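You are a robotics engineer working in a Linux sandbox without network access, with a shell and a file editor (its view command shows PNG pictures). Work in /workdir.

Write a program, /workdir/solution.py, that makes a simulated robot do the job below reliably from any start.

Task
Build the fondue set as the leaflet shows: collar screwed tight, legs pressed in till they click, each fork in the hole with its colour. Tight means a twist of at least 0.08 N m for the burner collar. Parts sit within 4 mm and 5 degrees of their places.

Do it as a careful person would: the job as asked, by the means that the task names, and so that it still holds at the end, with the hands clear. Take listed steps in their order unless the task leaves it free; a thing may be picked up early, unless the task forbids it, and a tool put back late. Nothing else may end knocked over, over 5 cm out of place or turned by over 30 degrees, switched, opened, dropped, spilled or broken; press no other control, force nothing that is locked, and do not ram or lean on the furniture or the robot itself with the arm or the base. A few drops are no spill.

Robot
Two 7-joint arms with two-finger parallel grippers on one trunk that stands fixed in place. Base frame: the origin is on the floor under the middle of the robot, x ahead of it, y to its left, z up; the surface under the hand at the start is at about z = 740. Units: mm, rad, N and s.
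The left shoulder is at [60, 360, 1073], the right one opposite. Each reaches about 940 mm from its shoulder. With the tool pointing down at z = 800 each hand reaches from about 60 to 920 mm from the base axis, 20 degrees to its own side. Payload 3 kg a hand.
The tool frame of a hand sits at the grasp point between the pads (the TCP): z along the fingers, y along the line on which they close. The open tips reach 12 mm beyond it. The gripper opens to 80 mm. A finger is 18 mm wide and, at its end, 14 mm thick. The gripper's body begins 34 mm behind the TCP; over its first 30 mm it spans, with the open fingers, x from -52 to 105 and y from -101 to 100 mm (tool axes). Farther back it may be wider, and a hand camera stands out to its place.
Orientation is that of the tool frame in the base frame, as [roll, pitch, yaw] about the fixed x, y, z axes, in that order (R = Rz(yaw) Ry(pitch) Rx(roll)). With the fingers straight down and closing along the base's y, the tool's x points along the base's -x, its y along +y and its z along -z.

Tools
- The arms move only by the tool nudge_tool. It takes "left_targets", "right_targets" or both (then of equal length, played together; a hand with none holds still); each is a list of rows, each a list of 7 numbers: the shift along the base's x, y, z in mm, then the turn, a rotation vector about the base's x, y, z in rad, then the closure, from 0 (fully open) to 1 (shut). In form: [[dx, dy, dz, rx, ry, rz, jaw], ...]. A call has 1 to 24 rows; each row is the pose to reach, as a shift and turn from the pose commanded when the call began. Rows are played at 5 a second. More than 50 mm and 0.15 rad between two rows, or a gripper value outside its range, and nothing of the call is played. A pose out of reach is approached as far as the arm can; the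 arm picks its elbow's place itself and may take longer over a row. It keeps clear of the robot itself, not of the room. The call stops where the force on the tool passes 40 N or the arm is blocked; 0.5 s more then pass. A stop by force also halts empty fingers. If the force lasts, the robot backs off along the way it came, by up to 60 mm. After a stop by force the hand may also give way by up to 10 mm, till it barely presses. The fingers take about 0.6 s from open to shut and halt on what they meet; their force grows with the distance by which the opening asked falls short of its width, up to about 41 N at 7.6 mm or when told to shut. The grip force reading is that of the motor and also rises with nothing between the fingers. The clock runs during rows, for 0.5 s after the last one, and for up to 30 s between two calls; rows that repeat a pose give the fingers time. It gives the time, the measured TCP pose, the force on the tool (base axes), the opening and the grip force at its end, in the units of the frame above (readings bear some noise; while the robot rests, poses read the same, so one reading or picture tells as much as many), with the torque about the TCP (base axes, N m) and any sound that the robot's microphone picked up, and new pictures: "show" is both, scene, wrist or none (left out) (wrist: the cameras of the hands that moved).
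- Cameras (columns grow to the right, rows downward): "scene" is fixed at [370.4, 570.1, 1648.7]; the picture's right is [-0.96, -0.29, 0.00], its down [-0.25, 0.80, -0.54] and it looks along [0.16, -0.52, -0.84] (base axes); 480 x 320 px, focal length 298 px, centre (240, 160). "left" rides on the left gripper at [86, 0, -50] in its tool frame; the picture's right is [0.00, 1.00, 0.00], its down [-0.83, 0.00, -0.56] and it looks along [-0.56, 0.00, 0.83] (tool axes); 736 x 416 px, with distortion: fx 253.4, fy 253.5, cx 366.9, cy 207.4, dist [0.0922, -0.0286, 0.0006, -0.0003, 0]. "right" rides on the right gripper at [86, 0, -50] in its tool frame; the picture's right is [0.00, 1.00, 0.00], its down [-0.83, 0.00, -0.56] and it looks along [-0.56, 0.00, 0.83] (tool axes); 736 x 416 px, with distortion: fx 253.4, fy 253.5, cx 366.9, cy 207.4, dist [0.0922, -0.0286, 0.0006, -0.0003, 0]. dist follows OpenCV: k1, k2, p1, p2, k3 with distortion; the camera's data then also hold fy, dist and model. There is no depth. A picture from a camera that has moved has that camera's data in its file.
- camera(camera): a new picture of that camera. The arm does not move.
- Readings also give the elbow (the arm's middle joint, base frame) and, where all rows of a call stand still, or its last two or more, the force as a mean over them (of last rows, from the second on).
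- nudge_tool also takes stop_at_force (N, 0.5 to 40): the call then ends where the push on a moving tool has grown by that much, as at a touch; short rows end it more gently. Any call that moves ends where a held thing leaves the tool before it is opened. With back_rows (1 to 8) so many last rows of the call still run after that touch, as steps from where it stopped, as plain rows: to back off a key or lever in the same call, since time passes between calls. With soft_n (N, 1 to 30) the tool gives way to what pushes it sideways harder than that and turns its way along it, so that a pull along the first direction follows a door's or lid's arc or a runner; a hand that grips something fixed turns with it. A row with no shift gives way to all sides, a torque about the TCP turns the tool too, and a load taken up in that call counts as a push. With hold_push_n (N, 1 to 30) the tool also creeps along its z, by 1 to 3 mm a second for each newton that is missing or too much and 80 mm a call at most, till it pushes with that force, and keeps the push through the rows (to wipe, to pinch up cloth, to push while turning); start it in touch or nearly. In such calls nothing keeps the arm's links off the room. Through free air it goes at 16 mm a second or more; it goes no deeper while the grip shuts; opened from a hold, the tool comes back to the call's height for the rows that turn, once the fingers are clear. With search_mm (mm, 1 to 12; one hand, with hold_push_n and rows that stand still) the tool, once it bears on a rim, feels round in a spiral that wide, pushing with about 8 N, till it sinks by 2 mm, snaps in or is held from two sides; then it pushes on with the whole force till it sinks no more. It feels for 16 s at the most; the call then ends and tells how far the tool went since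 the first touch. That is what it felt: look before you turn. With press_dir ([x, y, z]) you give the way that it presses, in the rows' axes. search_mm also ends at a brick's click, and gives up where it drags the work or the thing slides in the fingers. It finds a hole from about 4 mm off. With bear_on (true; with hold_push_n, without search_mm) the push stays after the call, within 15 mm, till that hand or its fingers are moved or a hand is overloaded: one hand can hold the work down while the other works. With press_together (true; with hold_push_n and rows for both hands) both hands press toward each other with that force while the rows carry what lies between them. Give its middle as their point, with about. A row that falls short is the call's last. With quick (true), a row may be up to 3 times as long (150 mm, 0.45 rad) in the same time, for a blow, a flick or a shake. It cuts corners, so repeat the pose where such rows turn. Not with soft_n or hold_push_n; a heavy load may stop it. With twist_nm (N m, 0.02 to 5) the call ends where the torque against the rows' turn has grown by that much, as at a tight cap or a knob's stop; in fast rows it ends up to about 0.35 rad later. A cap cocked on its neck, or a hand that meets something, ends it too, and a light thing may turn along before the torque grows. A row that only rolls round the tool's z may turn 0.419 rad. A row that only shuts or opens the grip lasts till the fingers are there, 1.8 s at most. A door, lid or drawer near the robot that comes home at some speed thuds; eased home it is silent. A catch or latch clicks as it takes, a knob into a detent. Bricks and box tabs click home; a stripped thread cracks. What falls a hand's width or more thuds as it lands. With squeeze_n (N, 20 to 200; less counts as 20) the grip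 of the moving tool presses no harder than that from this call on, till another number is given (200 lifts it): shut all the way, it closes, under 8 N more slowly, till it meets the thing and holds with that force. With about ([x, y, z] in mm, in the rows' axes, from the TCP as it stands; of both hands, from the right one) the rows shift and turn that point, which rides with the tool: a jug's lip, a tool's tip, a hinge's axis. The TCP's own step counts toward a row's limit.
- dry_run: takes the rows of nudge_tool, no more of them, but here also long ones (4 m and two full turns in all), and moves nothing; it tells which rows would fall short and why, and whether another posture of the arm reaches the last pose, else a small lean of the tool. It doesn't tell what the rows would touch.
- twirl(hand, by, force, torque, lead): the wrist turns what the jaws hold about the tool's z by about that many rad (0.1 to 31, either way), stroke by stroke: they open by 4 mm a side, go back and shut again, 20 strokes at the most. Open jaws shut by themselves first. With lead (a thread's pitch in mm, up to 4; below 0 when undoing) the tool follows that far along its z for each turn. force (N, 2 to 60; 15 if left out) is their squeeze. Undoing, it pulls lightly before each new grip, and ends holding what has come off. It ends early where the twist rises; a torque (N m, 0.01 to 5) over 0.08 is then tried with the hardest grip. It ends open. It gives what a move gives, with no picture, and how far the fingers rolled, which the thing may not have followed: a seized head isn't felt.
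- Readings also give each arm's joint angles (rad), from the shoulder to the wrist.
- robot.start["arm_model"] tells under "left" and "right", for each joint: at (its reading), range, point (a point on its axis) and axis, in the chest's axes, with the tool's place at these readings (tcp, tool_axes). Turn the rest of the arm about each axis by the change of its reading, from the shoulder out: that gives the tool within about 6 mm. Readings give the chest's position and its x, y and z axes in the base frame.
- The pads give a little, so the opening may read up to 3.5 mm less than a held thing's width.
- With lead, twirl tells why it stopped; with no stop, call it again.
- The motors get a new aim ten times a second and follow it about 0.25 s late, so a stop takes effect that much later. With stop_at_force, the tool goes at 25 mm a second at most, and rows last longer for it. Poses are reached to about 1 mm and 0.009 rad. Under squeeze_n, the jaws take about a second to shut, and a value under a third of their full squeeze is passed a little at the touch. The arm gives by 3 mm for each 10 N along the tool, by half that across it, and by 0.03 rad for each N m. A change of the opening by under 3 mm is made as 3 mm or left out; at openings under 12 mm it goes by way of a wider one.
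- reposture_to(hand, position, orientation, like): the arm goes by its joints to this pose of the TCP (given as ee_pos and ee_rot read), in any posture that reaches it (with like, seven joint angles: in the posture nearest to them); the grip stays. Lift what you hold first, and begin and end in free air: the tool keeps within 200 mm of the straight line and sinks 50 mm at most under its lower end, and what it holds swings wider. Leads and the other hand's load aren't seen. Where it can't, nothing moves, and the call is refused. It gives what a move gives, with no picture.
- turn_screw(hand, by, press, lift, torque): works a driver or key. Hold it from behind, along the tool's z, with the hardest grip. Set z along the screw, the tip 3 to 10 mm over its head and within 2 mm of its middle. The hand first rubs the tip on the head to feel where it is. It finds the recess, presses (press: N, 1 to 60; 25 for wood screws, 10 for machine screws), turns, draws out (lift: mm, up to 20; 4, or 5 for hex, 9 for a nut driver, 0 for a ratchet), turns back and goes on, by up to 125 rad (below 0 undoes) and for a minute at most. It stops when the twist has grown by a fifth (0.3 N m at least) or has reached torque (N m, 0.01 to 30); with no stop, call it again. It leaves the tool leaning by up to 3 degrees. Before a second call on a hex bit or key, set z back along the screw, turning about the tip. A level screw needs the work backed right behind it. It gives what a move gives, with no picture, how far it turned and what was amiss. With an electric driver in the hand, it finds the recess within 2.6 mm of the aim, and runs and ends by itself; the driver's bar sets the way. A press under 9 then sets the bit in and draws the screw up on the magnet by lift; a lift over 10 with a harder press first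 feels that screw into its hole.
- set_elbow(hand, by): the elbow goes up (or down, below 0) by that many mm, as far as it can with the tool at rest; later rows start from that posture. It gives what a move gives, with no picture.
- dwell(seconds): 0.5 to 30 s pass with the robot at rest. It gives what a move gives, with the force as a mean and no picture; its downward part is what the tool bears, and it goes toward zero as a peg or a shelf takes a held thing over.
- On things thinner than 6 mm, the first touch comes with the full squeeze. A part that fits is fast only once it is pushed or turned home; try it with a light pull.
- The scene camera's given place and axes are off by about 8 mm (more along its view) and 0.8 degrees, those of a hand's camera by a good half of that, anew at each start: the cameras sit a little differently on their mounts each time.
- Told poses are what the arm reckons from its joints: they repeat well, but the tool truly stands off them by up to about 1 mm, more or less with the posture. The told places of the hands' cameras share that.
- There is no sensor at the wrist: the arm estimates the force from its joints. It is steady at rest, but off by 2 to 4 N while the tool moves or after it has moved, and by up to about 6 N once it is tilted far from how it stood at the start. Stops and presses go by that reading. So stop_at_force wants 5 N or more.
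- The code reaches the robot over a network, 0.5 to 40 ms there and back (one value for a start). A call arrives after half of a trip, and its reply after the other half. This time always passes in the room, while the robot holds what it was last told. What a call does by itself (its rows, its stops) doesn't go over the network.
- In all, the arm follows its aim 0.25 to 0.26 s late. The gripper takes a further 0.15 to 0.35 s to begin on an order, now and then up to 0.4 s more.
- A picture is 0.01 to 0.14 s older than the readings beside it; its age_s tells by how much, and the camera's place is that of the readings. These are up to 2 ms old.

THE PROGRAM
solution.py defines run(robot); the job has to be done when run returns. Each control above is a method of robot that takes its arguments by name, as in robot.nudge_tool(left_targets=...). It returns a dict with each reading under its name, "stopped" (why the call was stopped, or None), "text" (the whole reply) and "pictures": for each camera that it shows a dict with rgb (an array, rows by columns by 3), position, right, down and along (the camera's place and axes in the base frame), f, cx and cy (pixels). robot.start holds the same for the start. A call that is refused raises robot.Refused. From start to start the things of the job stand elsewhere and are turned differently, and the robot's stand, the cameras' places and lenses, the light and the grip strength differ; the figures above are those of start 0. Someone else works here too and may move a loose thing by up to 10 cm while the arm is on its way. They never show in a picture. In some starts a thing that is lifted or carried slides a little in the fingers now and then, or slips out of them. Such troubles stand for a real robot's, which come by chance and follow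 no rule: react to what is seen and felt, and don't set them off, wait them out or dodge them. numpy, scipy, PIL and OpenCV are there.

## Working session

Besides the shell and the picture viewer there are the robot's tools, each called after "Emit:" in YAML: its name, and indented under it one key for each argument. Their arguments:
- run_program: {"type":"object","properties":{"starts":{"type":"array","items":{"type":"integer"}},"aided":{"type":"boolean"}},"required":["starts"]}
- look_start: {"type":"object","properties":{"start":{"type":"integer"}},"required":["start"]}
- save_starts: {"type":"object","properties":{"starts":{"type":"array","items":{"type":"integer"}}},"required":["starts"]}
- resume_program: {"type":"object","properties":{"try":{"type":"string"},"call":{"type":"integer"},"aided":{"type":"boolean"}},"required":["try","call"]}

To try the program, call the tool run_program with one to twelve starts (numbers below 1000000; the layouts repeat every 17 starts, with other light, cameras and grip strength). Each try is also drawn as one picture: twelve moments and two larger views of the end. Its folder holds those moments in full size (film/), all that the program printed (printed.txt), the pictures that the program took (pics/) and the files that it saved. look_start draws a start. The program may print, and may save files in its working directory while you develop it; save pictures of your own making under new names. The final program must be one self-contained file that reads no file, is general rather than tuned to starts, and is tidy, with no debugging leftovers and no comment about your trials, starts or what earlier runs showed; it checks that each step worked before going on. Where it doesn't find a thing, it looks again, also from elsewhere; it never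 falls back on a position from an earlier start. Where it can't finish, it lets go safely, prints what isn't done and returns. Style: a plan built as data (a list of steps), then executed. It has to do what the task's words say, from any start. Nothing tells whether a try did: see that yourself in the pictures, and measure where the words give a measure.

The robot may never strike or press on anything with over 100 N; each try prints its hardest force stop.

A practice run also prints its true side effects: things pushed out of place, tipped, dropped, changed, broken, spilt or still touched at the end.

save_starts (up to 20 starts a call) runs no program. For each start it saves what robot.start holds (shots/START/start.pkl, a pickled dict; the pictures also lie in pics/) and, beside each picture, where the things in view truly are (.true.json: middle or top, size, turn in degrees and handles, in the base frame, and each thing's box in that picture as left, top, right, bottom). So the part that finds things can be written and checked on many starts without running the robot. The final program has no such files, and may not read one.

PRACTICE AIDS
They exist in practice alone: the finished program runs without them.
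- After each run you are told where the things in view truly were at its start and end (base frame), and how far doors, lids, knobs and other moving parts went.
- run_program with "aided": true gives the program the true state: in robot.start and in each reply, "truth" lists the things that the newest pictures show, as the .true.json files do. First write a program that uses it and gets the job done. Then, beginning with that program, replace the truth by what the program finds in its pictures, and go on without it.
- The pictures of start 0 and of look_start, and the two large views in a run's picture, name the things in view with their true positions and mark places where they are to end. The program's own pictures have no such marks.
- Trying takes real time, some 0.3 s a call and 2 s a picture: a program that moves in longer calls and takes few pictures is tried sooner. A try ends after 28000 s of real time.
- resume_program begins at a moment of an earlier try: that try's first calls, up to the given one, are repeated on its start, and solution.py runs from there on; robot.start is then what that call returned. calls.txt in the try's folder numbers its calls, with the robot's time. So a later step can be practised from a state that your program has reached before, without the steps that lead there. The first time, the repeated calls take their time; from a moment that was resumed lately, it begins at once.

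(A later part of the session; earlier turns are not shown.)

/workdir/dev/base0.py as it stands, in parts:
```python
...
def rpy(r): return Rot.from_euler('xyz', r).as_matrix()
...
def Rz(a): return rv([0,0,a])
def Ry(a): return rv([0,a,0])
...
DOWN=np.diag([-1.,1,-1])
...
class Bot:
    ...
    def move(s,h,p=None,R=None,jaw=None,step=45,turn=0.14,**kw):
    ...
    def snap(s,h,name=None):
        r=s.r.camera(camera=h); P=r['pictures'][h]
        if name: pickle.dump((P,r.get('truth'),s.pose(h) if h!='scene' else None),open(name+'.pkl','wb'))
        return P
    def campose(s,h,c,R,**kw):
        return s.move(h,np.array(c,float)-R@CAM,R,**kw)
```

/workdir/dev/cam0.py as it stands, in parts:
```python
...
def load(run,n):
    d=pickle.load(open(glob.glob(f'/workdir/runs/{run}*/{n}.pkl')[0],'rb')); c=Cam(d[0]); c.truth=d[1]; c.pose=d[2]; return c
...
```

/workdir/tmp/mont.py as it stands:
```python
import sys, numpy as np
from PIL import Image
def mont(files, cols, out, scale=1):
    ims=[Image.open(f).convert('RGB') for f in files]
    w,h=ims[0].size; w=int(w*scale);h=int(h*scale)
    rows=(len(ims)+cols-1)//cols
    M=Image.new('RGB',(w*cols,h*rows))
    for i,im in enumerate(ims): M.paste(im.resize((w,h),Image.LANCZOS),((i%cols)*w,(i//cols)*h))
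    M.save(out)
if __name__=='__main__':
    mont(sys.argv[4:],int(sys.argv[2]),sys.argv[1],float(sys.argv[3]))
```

View /workdir/tmp/s1.png

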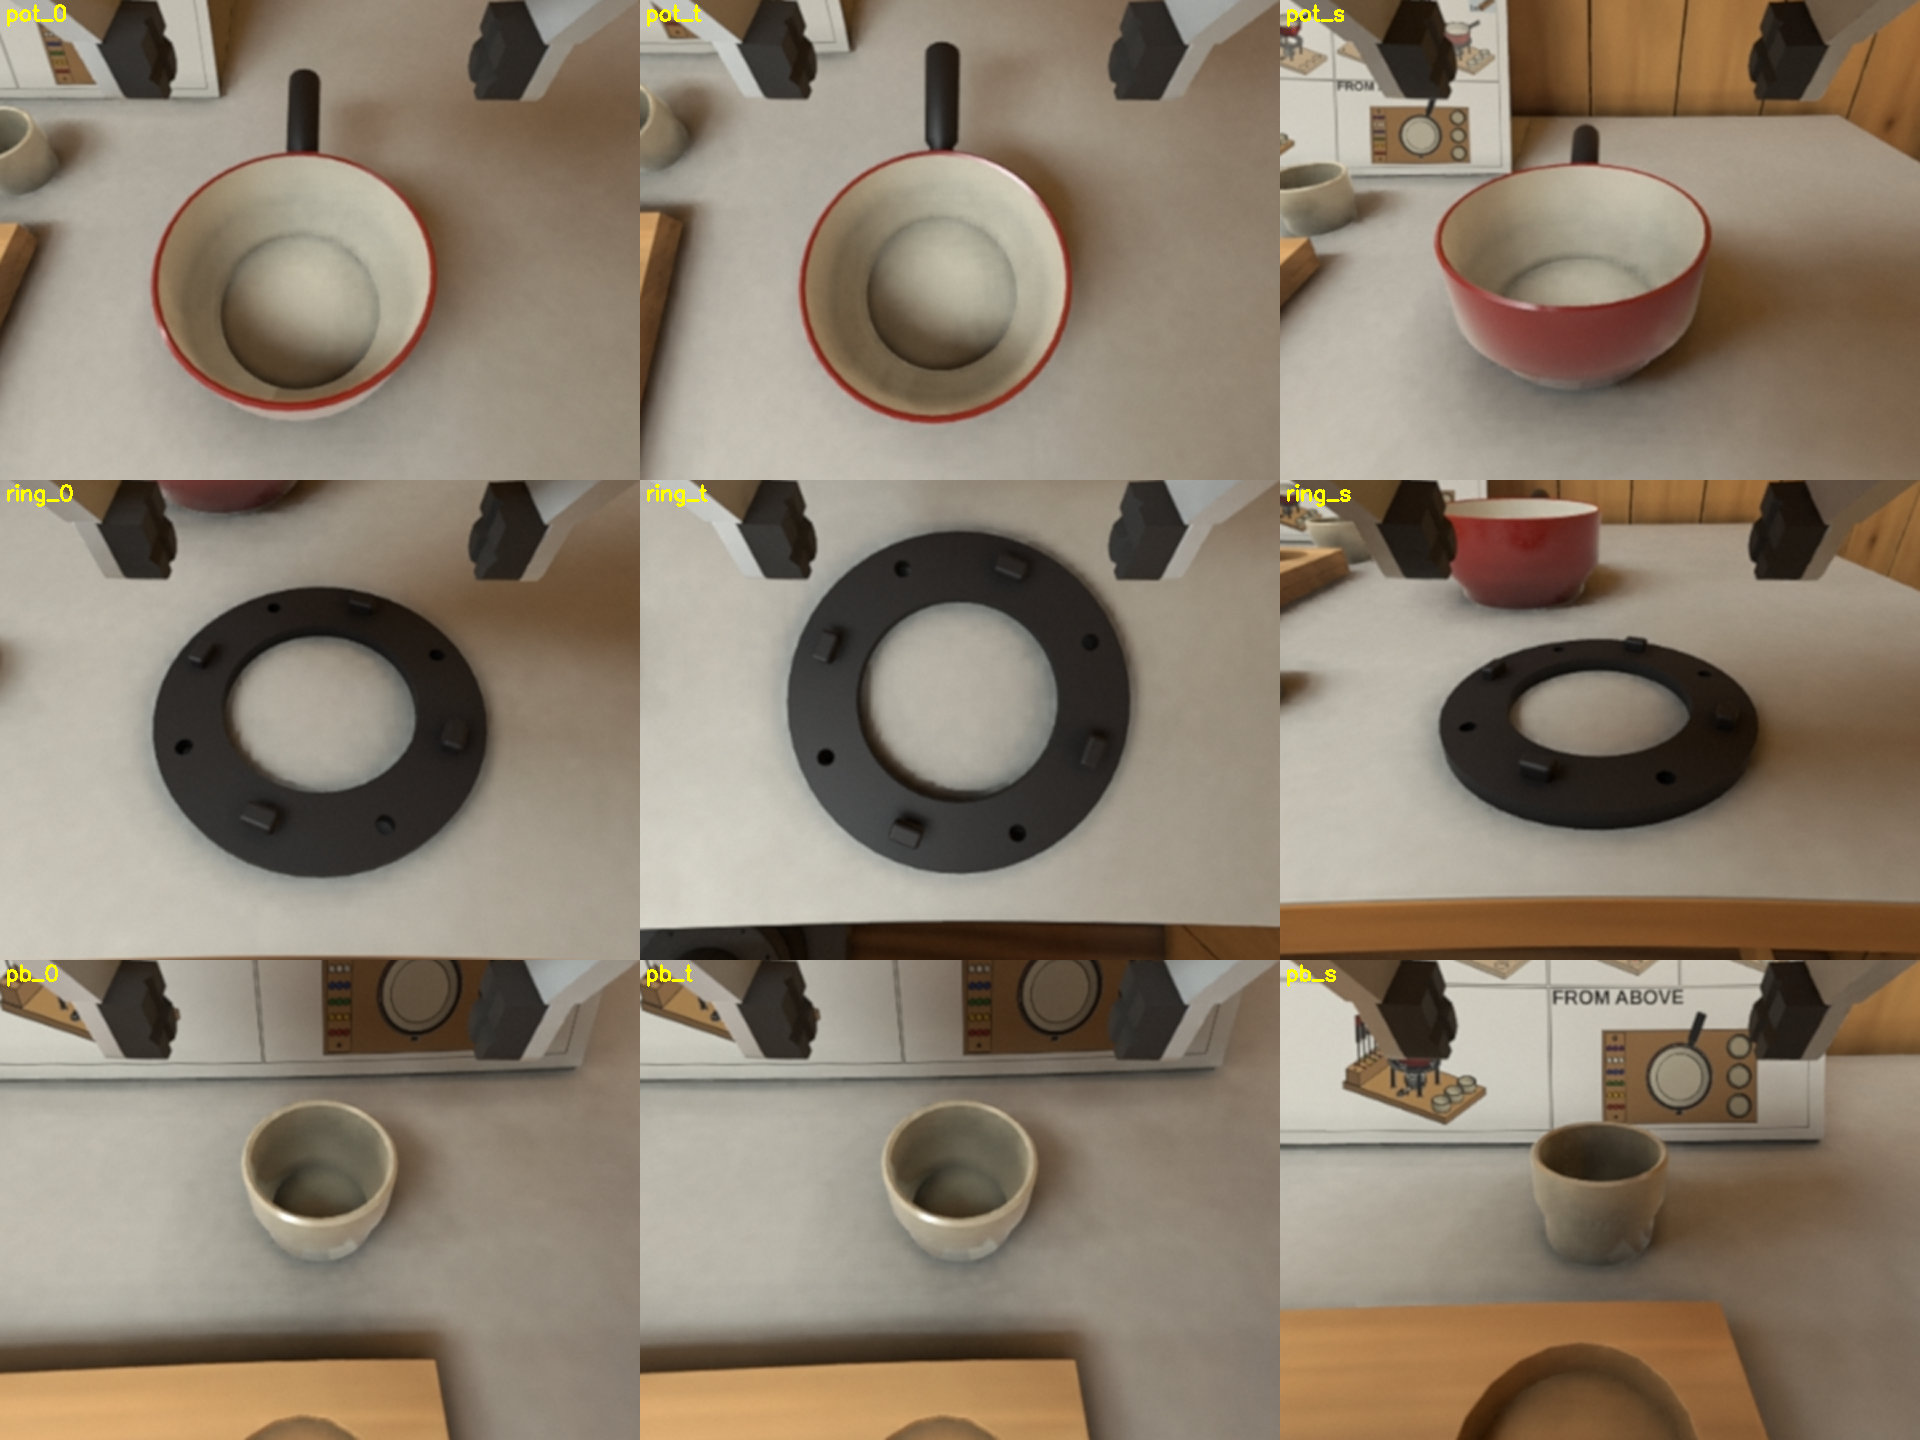

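View /workdir/tmp/s2.png

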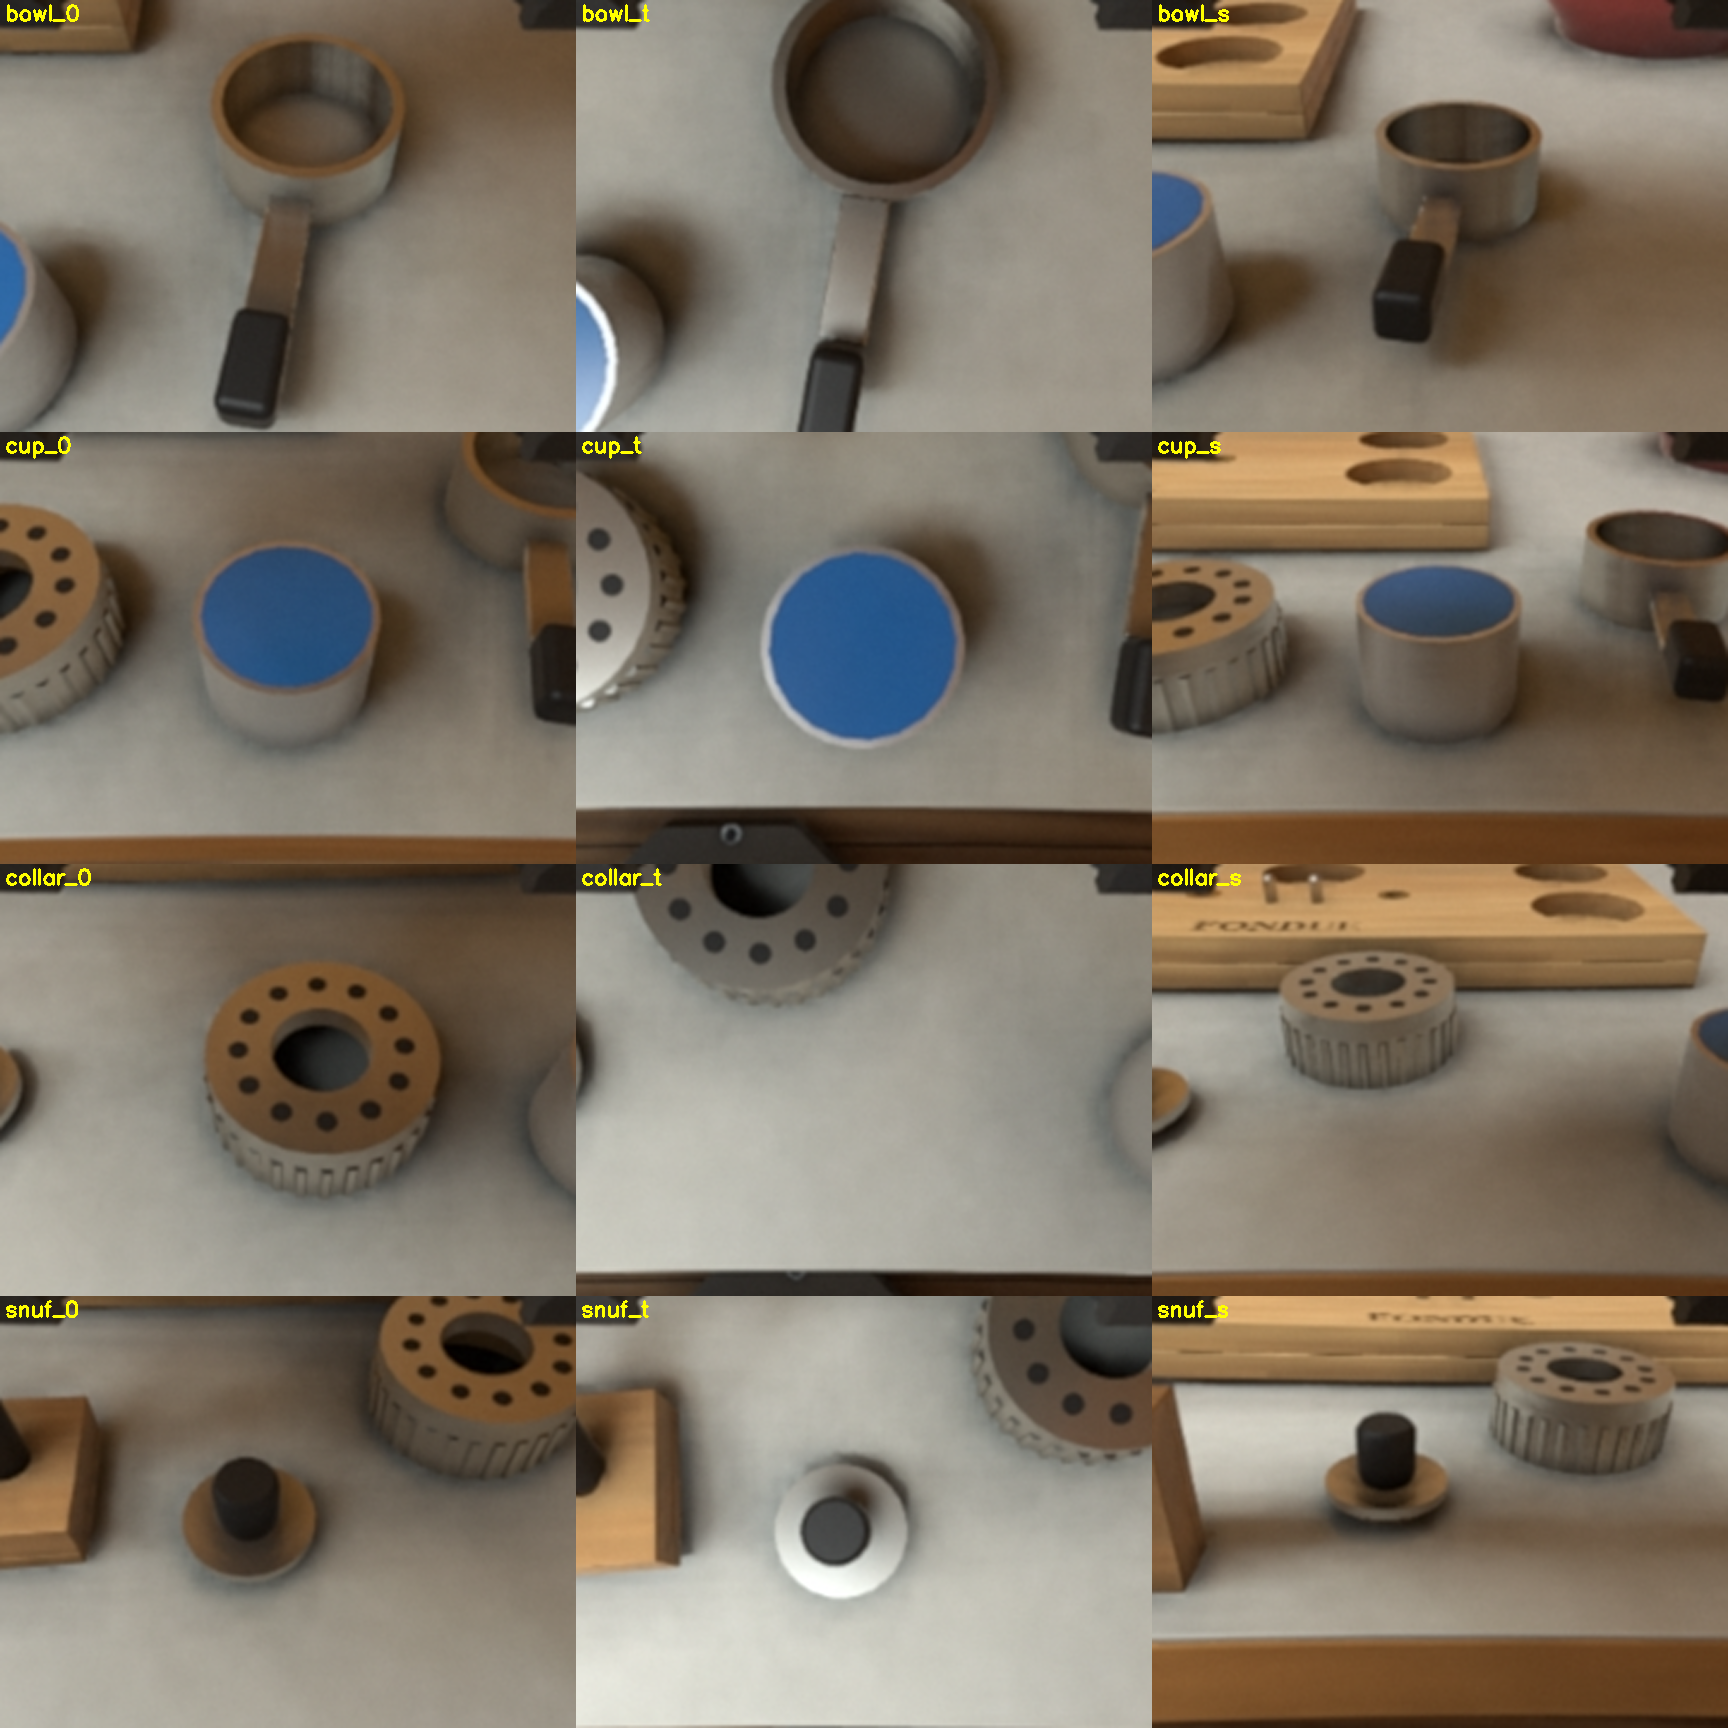

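View /workdir/tmp/s3.png

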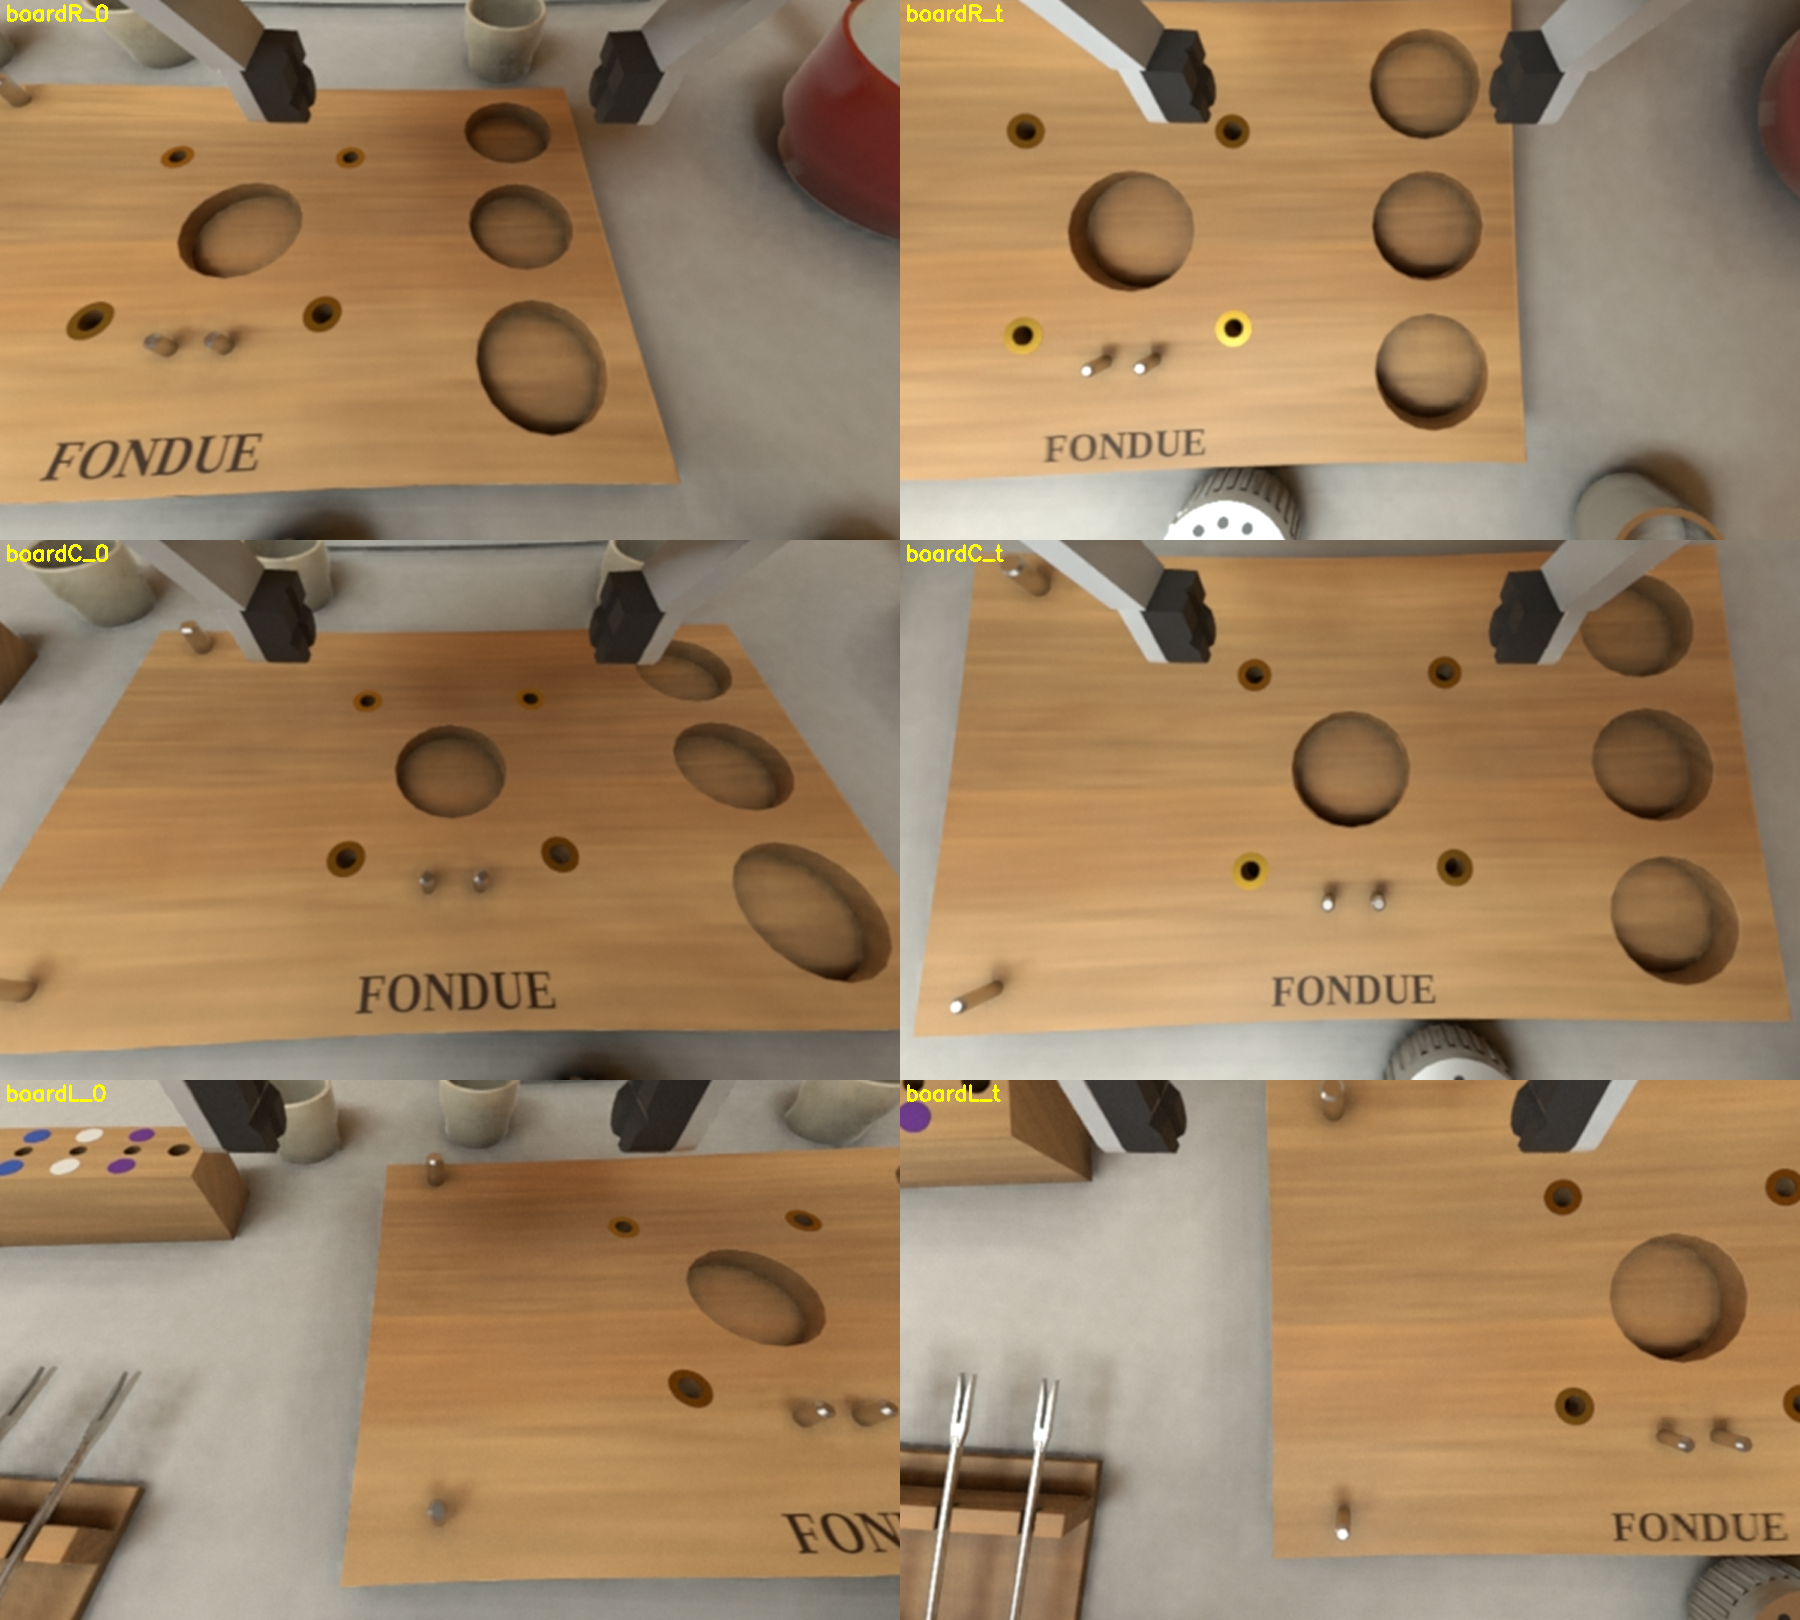

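View /workdir/tmp/s4.png

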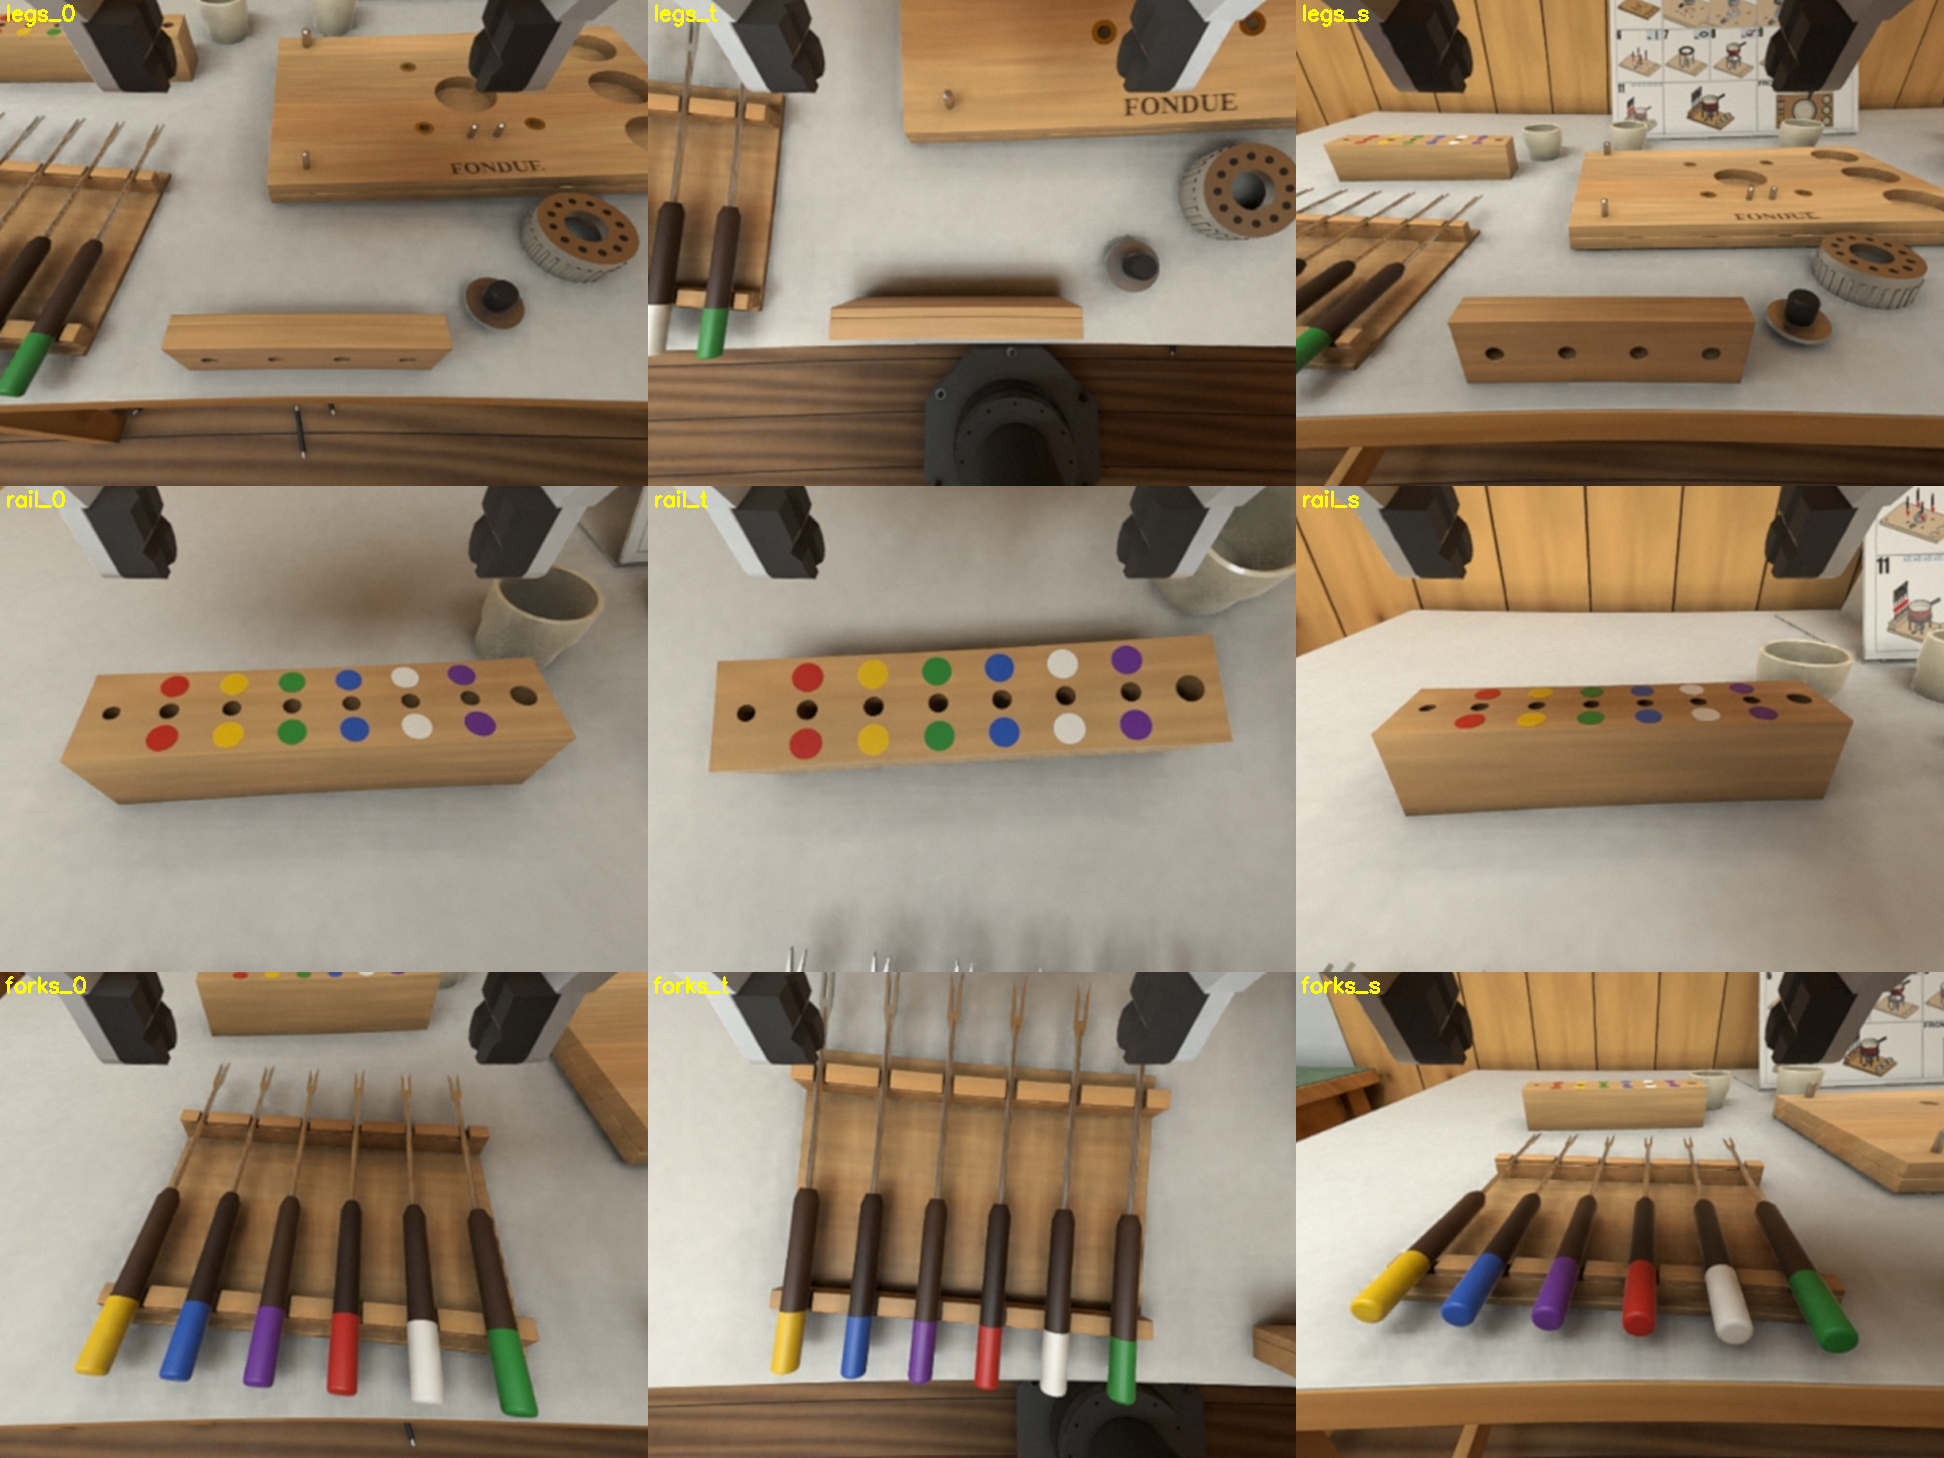

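```bash
cd /workdir/dev; python3 - <<'E'
from cam0 import *
from base0 import *
np.set_printoptions(precision=3,suppress=True,linewidth=200)
for s in range(17):
    d=pickle.load(open(f'../shots/{s}/start.pkl','rb'))
    for h in ['left','right']:
        P=d['pictures'][h]; R=rpy(d[h+'_ee_rot']); p=np.array(d[h+'_ee_pos'])
        if s<6: print(s,h,p,R.T@(P['position']-p),R.T@P['along'],R.T@P['right'],P['f'],P['cx'],P['cy'],P.get('dist'),P['rgb'].shape)
    print(s,d['chest position'],[round(d['pictures'][h]['f']) for h in ['left','right']],d['left_ee_pos'],d['right_ee_pos'])
E
cd ..; python3 tmp/mont.py tmp/a.png 3 0.8 $(for i in 2 3 4 5 8 12 13 14 16; do echo shots/$i/pics/000_left.png; done)
```

```text
0 left [ 471.7  206.8 1086.8] [ 86.2    -0.095 -51.2  ] [-0.562 -0.001  0.827] [-0.001  1.     0.001] 253.4 366.9 207.4 [ 0.092 -0.029  0.001 -0.     0.   ] (416, 736, 3)
0 right [ 489.8 -218.7  998.2] [ 86.5    -0.329 -49.4  ] [-0.562 -0.003  0.827] [-0.001  1.     0.003] 253.4 366.9 207.4 [ 0.092 -0.029  0.001 -0.     0.   ] (416, 736, 3)
0 [0.0, -0.2, 1073.1] [253, 253] [471.7, 206.8, 1086.8] [489.8, -218.7, 998.2]
1 left [ 488.4  275.2 1056.8] [ 86.     -0.114 -51.8  ] [-0.561 -0.     0.828] [0. 1. 0.] 253.4 366.9 207.4 [ 0.092 -0.029  0.001 -0.     0.   ] (416, 736, 3)
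1 right [ 594.4 -141.6 1059.3] [ 86.701  -0.878 -50.199] [-0.562  0.     0.827] [-0.001  1.    -0.001] 253.4 366.9 207.4 [ 0.092 -0.029  0.001 -0.     0.   ] (416, 736, 3)
1 [0.1, -0.3, 1073.1] [253, 253] [488.4, 275.2, 1056.8] [594.4, -141.6, 1059.3]
2 left [ 467.6  325.3 1033.5] [ 86.    -0.13 -51.8 ] [-0.561  0.     0.827] [ 0.  1. -0.] 253.4 366.9 207.4 [ 0.092 -0.029  0.001 -0.     0.   ] (416, 736, 3)
2 right [ 575.7 -174.4 1019.6] [ 86.2     0.679 -50.2  ] [-0.562  0.     0.827] [ 0.  1. -0.] 253.4 366.9 207.4 [ 0.092 -0.029  0.001 -0.     0.   ] (416, 736, 3)
2 [-0.0, -0.1, 1072.8] [253, 253] [467.6, 325.3, 1033.5] [575.7, -174.4, 1019.6]
3 left [ 408.5   44.8 1080. ] [ 86.6     0.317 -51.6  ] [-0.562 -0.001  0.827] [-0.002  1.    -0.001] 253.4 366.9 207.4 [ 0.092 -0.029  0.001 -0.     0.   ] (416, 736, 3)
3 right [ 520.  -359.3 1079.7] [ 86.096   0.789 -50.673] [-0.562 -0.     0.828] [-0.002  1.    -0.001] 253.4 366.9 207.4 [ 0.092 -0.029  0.001 -0.     0.   ] (416, 736, 3)
3 [-0.1, 0.0, 1072.9] [253, 253] [408.5, 44.8, 1080.0] [520.0, -359.3, 1079.7]
4 left [ 595.3  162.9 1071.4] [ 85.998   0.105 -51.272] [-0.56   0.001  0.829] [-0.     1.    -0.001] 253.4 366.9 207.4 [ 0.092 -0.029  0.001 -0.     0.   ] (416, 736, 3)
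4 right [ 621.1 -296.1 1001.3] [ 85.7    -0.329 -50.3  ] [-0.561 -0.     0.828] [-0.  1.  0.] 253.4 366.9 207.4 [ 0.092 -0.029  0.001 -0.     0.   ] (416, 736, 3)
4 [-0.1, -0.0, 1073.0] [253, 253] [595.3, 162.9, 1071.4] [621.1, -296.1, 1001.3]
5 left [ 497.3  236.5 1023.6] [ 86.      0.118 -51.7  ] [-0.561  0.001  0.828] [ 0.001  1.    -0.001] 253.4 366.9 207.4 [ 0.092 -0.029  0.001 -0.     0.   ] (416, 736, 3)
5 right [ 526.5 -172.5 1068. ] [ 84.9    -0.029 -50.3  ] [-0.562 -0.     0.827] [0. 1. 0.] 253.4 366.9 207.4 [ 0.092 -0.029  0.001 -0.     0.   ] (416, 736, 3)
5 [-0.1, -0.0, 1073.0] [253, 253] [497.3, 236.5, 1023.6] [526.5, -172.5, 1068.0]
6 [-0.0, 0.0, 1072.9] [253, 253] [583.8, 244.0, 1045.4] [514.8, -244.8, 1039.7]
7 [0.0, 0.2, 1073.1] [253, 253] [549.9, 402.8, 1029.5] [522.6, -188.1, 1033.0]
8 [0.1, -0.0, 1073.0] [253, 253] [582.6, 156.9, 986.0] [558.2, -372.2, 1052.1]
9 [-0.2, 0.0, 1073.1] [253, 253] [516.2, 322.7, 1058.1] [633.9, -128.3, 988.8]
10 [0.0, -0.0, 1073.1] [253, 253] [495.9, 283.1, 1070.2] [542.1, -143.1, 1074.6]
11 [-0.1, -0.1, 1073.0] [253, 253] [583.2, 175.2, 999.6] [516.2, -237.7, 1093.3]
12 [0.0, -0.1, 1073.3] [253, 253] [599.7, 355.9, 1019.8] [593.7, -208.4, 1027.2]
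13 [-0.0, 0.1, 1073.0] [253, 253] [558.2, 250.2, 1066.8] [479.6, -280.6, 994.8]
14 [-0.1, -0.1, 1073.0] [253, 253] [515.6, 199.1, 1063.5] [617.6, -241.7, 1075.7]
15 [-0.0, 0.1, 1073.2] [253, 253] [671.0, 114.1, 1062.7] [489.3, -237.9, 996.2]
16 [0.2, -0.0, 1073.1] [253, 253] [628.9, 276.1, 990.6] [576.6, -235.6, 996.4]
```

View /workdir/tmp/a.png

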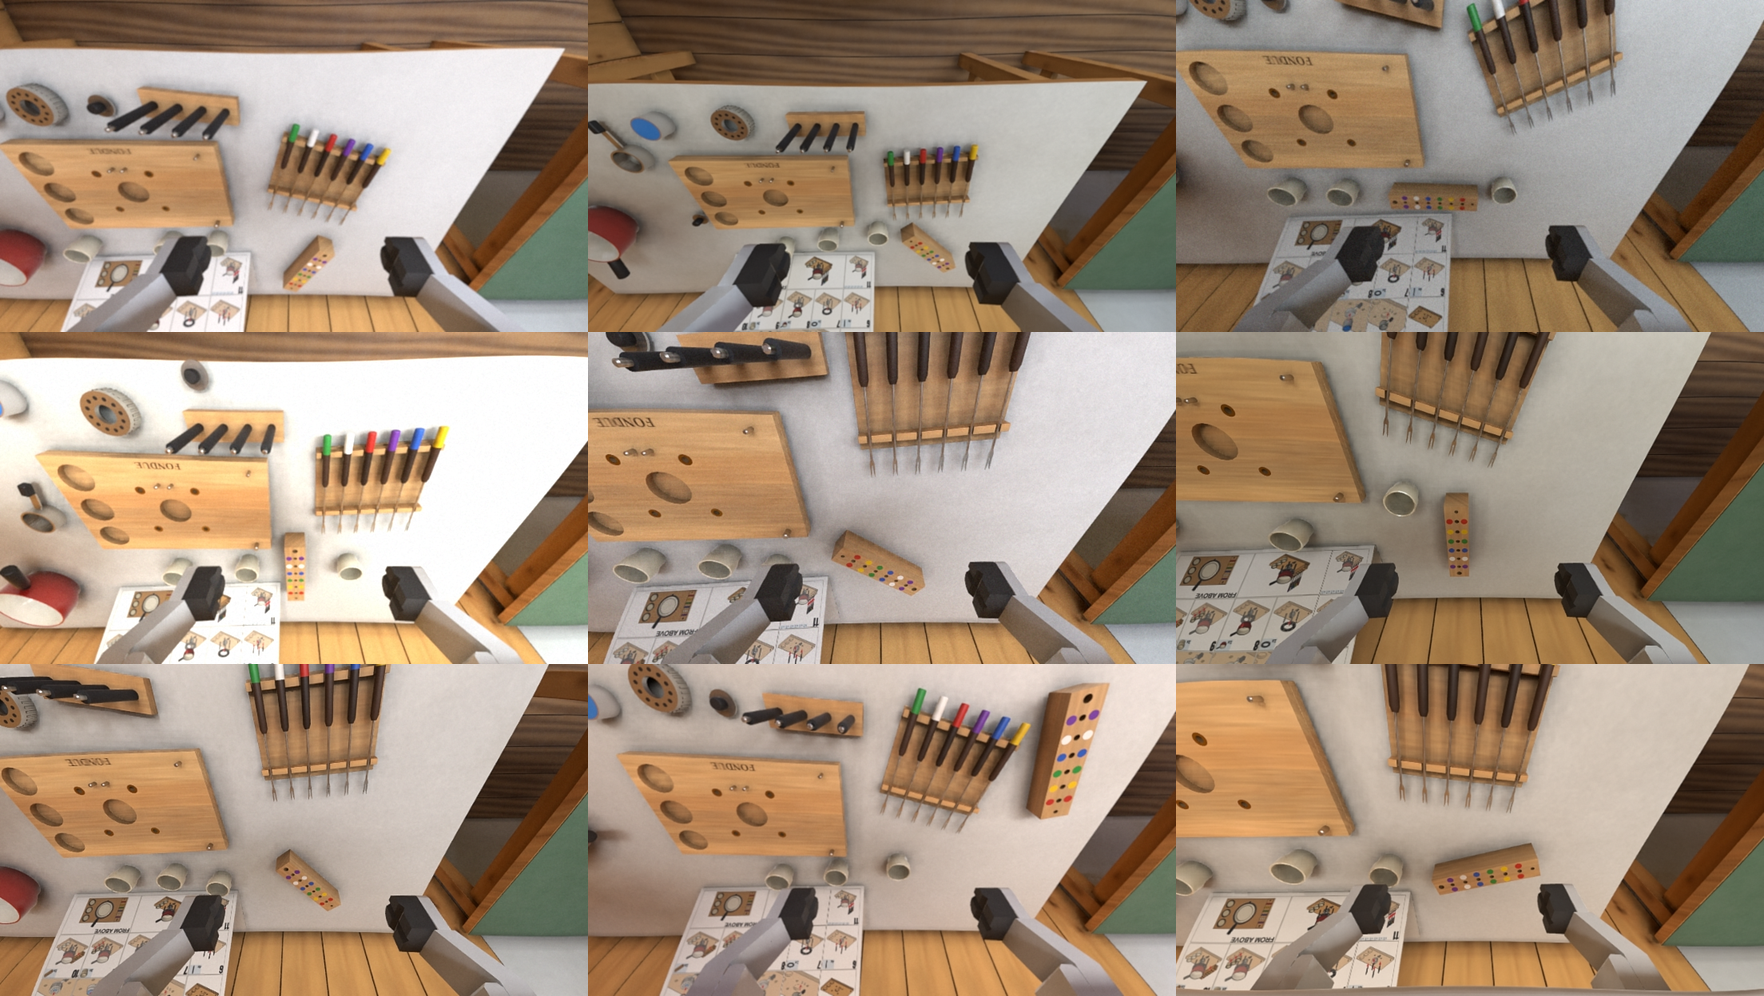

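```bash
cd /workdir; cat > dev/e3.py <<'E'
def look(b,h,name,tgt,dist,tilt=0.,yaw=0.):
    R=Rz(yaw)@Ry(tilt)@DOWN
    c=np.array(tgt,float)-dist*(R@ALONG)
    b.campose(h,c,R); b.move(h); b.snap(h,name); pickle.dump(b.last['left_ee_pos']+b.last['left_ee_rot'],open(name+'_L.pkl','wb'))
def run(robot):
    b=Bot(robot)
    b.move('right',[490,-330,1050])
    look(b,'left','legs_0',[470,100,810],200,0)
    look(b,'left','legs_s',[470,100,810],200,-0.5)
    b.move('left',[470,100,1000],DOWN)
    look(b,'left','legs_t',[470,100,830],190,0.55)
    b.move('left',[470,100,1000],DOWN)
    # hand-eye views of the board
    for h in ['left','right']:
        s=1 if h=='left' else -1
        for i,(yaw,tilt,d) in enumerate([(0,0,230),(0,0.5,230),(-s*1.4,0.1,230),(-s*1.4,-0.3,260),(s*1.0,0.3,230),(0,0,380)]):
            look(b,h,f'cal_{h}{i}',[667,-30,762],d,tilt,yaw)
        b.move(h,[500,s*350,1050],DOWN)
    b.move('left',[560,90,1000],DOWN); b.move('left')
    b.move('right',[560,-250,1050],Rz(1.57)@DOWN)
    look(b,'right','g0',[540,90,1080],300,-0.97,1.57)
    b.move('left',R=Rz(-1.57)@DOWN); look(b,'right','g1',[560,90,1080],300,-0.97,1.57)
    b.move('left',R=Rz(1.57)@DOWN); look(b,'right','g2',[560,90,1080],300,-0.97,1.57)
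    look(b,'right','g3',[560,90,1010],170,-0.97,1.57)
    b.move('left',jaw=1.0); b.move('left'); look(b,'right','g4',[560,90,1010],170,-0.97,1.57); b.snap('left','g4own')
    print(b.last['text'])
    look(b,'right','g1',[560,90,1080],300,-0.97,1.57)
    b.move('left',R=DOWN); look(b,'right','g5',[560,90,1010],200,-0.97,1.57)
    for j in [0.9,0.75,0.5,0.25,0]:
        b.move('left',jaw=j); r=b.move('left'); print(j,r['left_opening'],r['left_gripper_force'])
E
cat dev/base0.py dev/e3.py > solution.py
```

```text
(no output)
```

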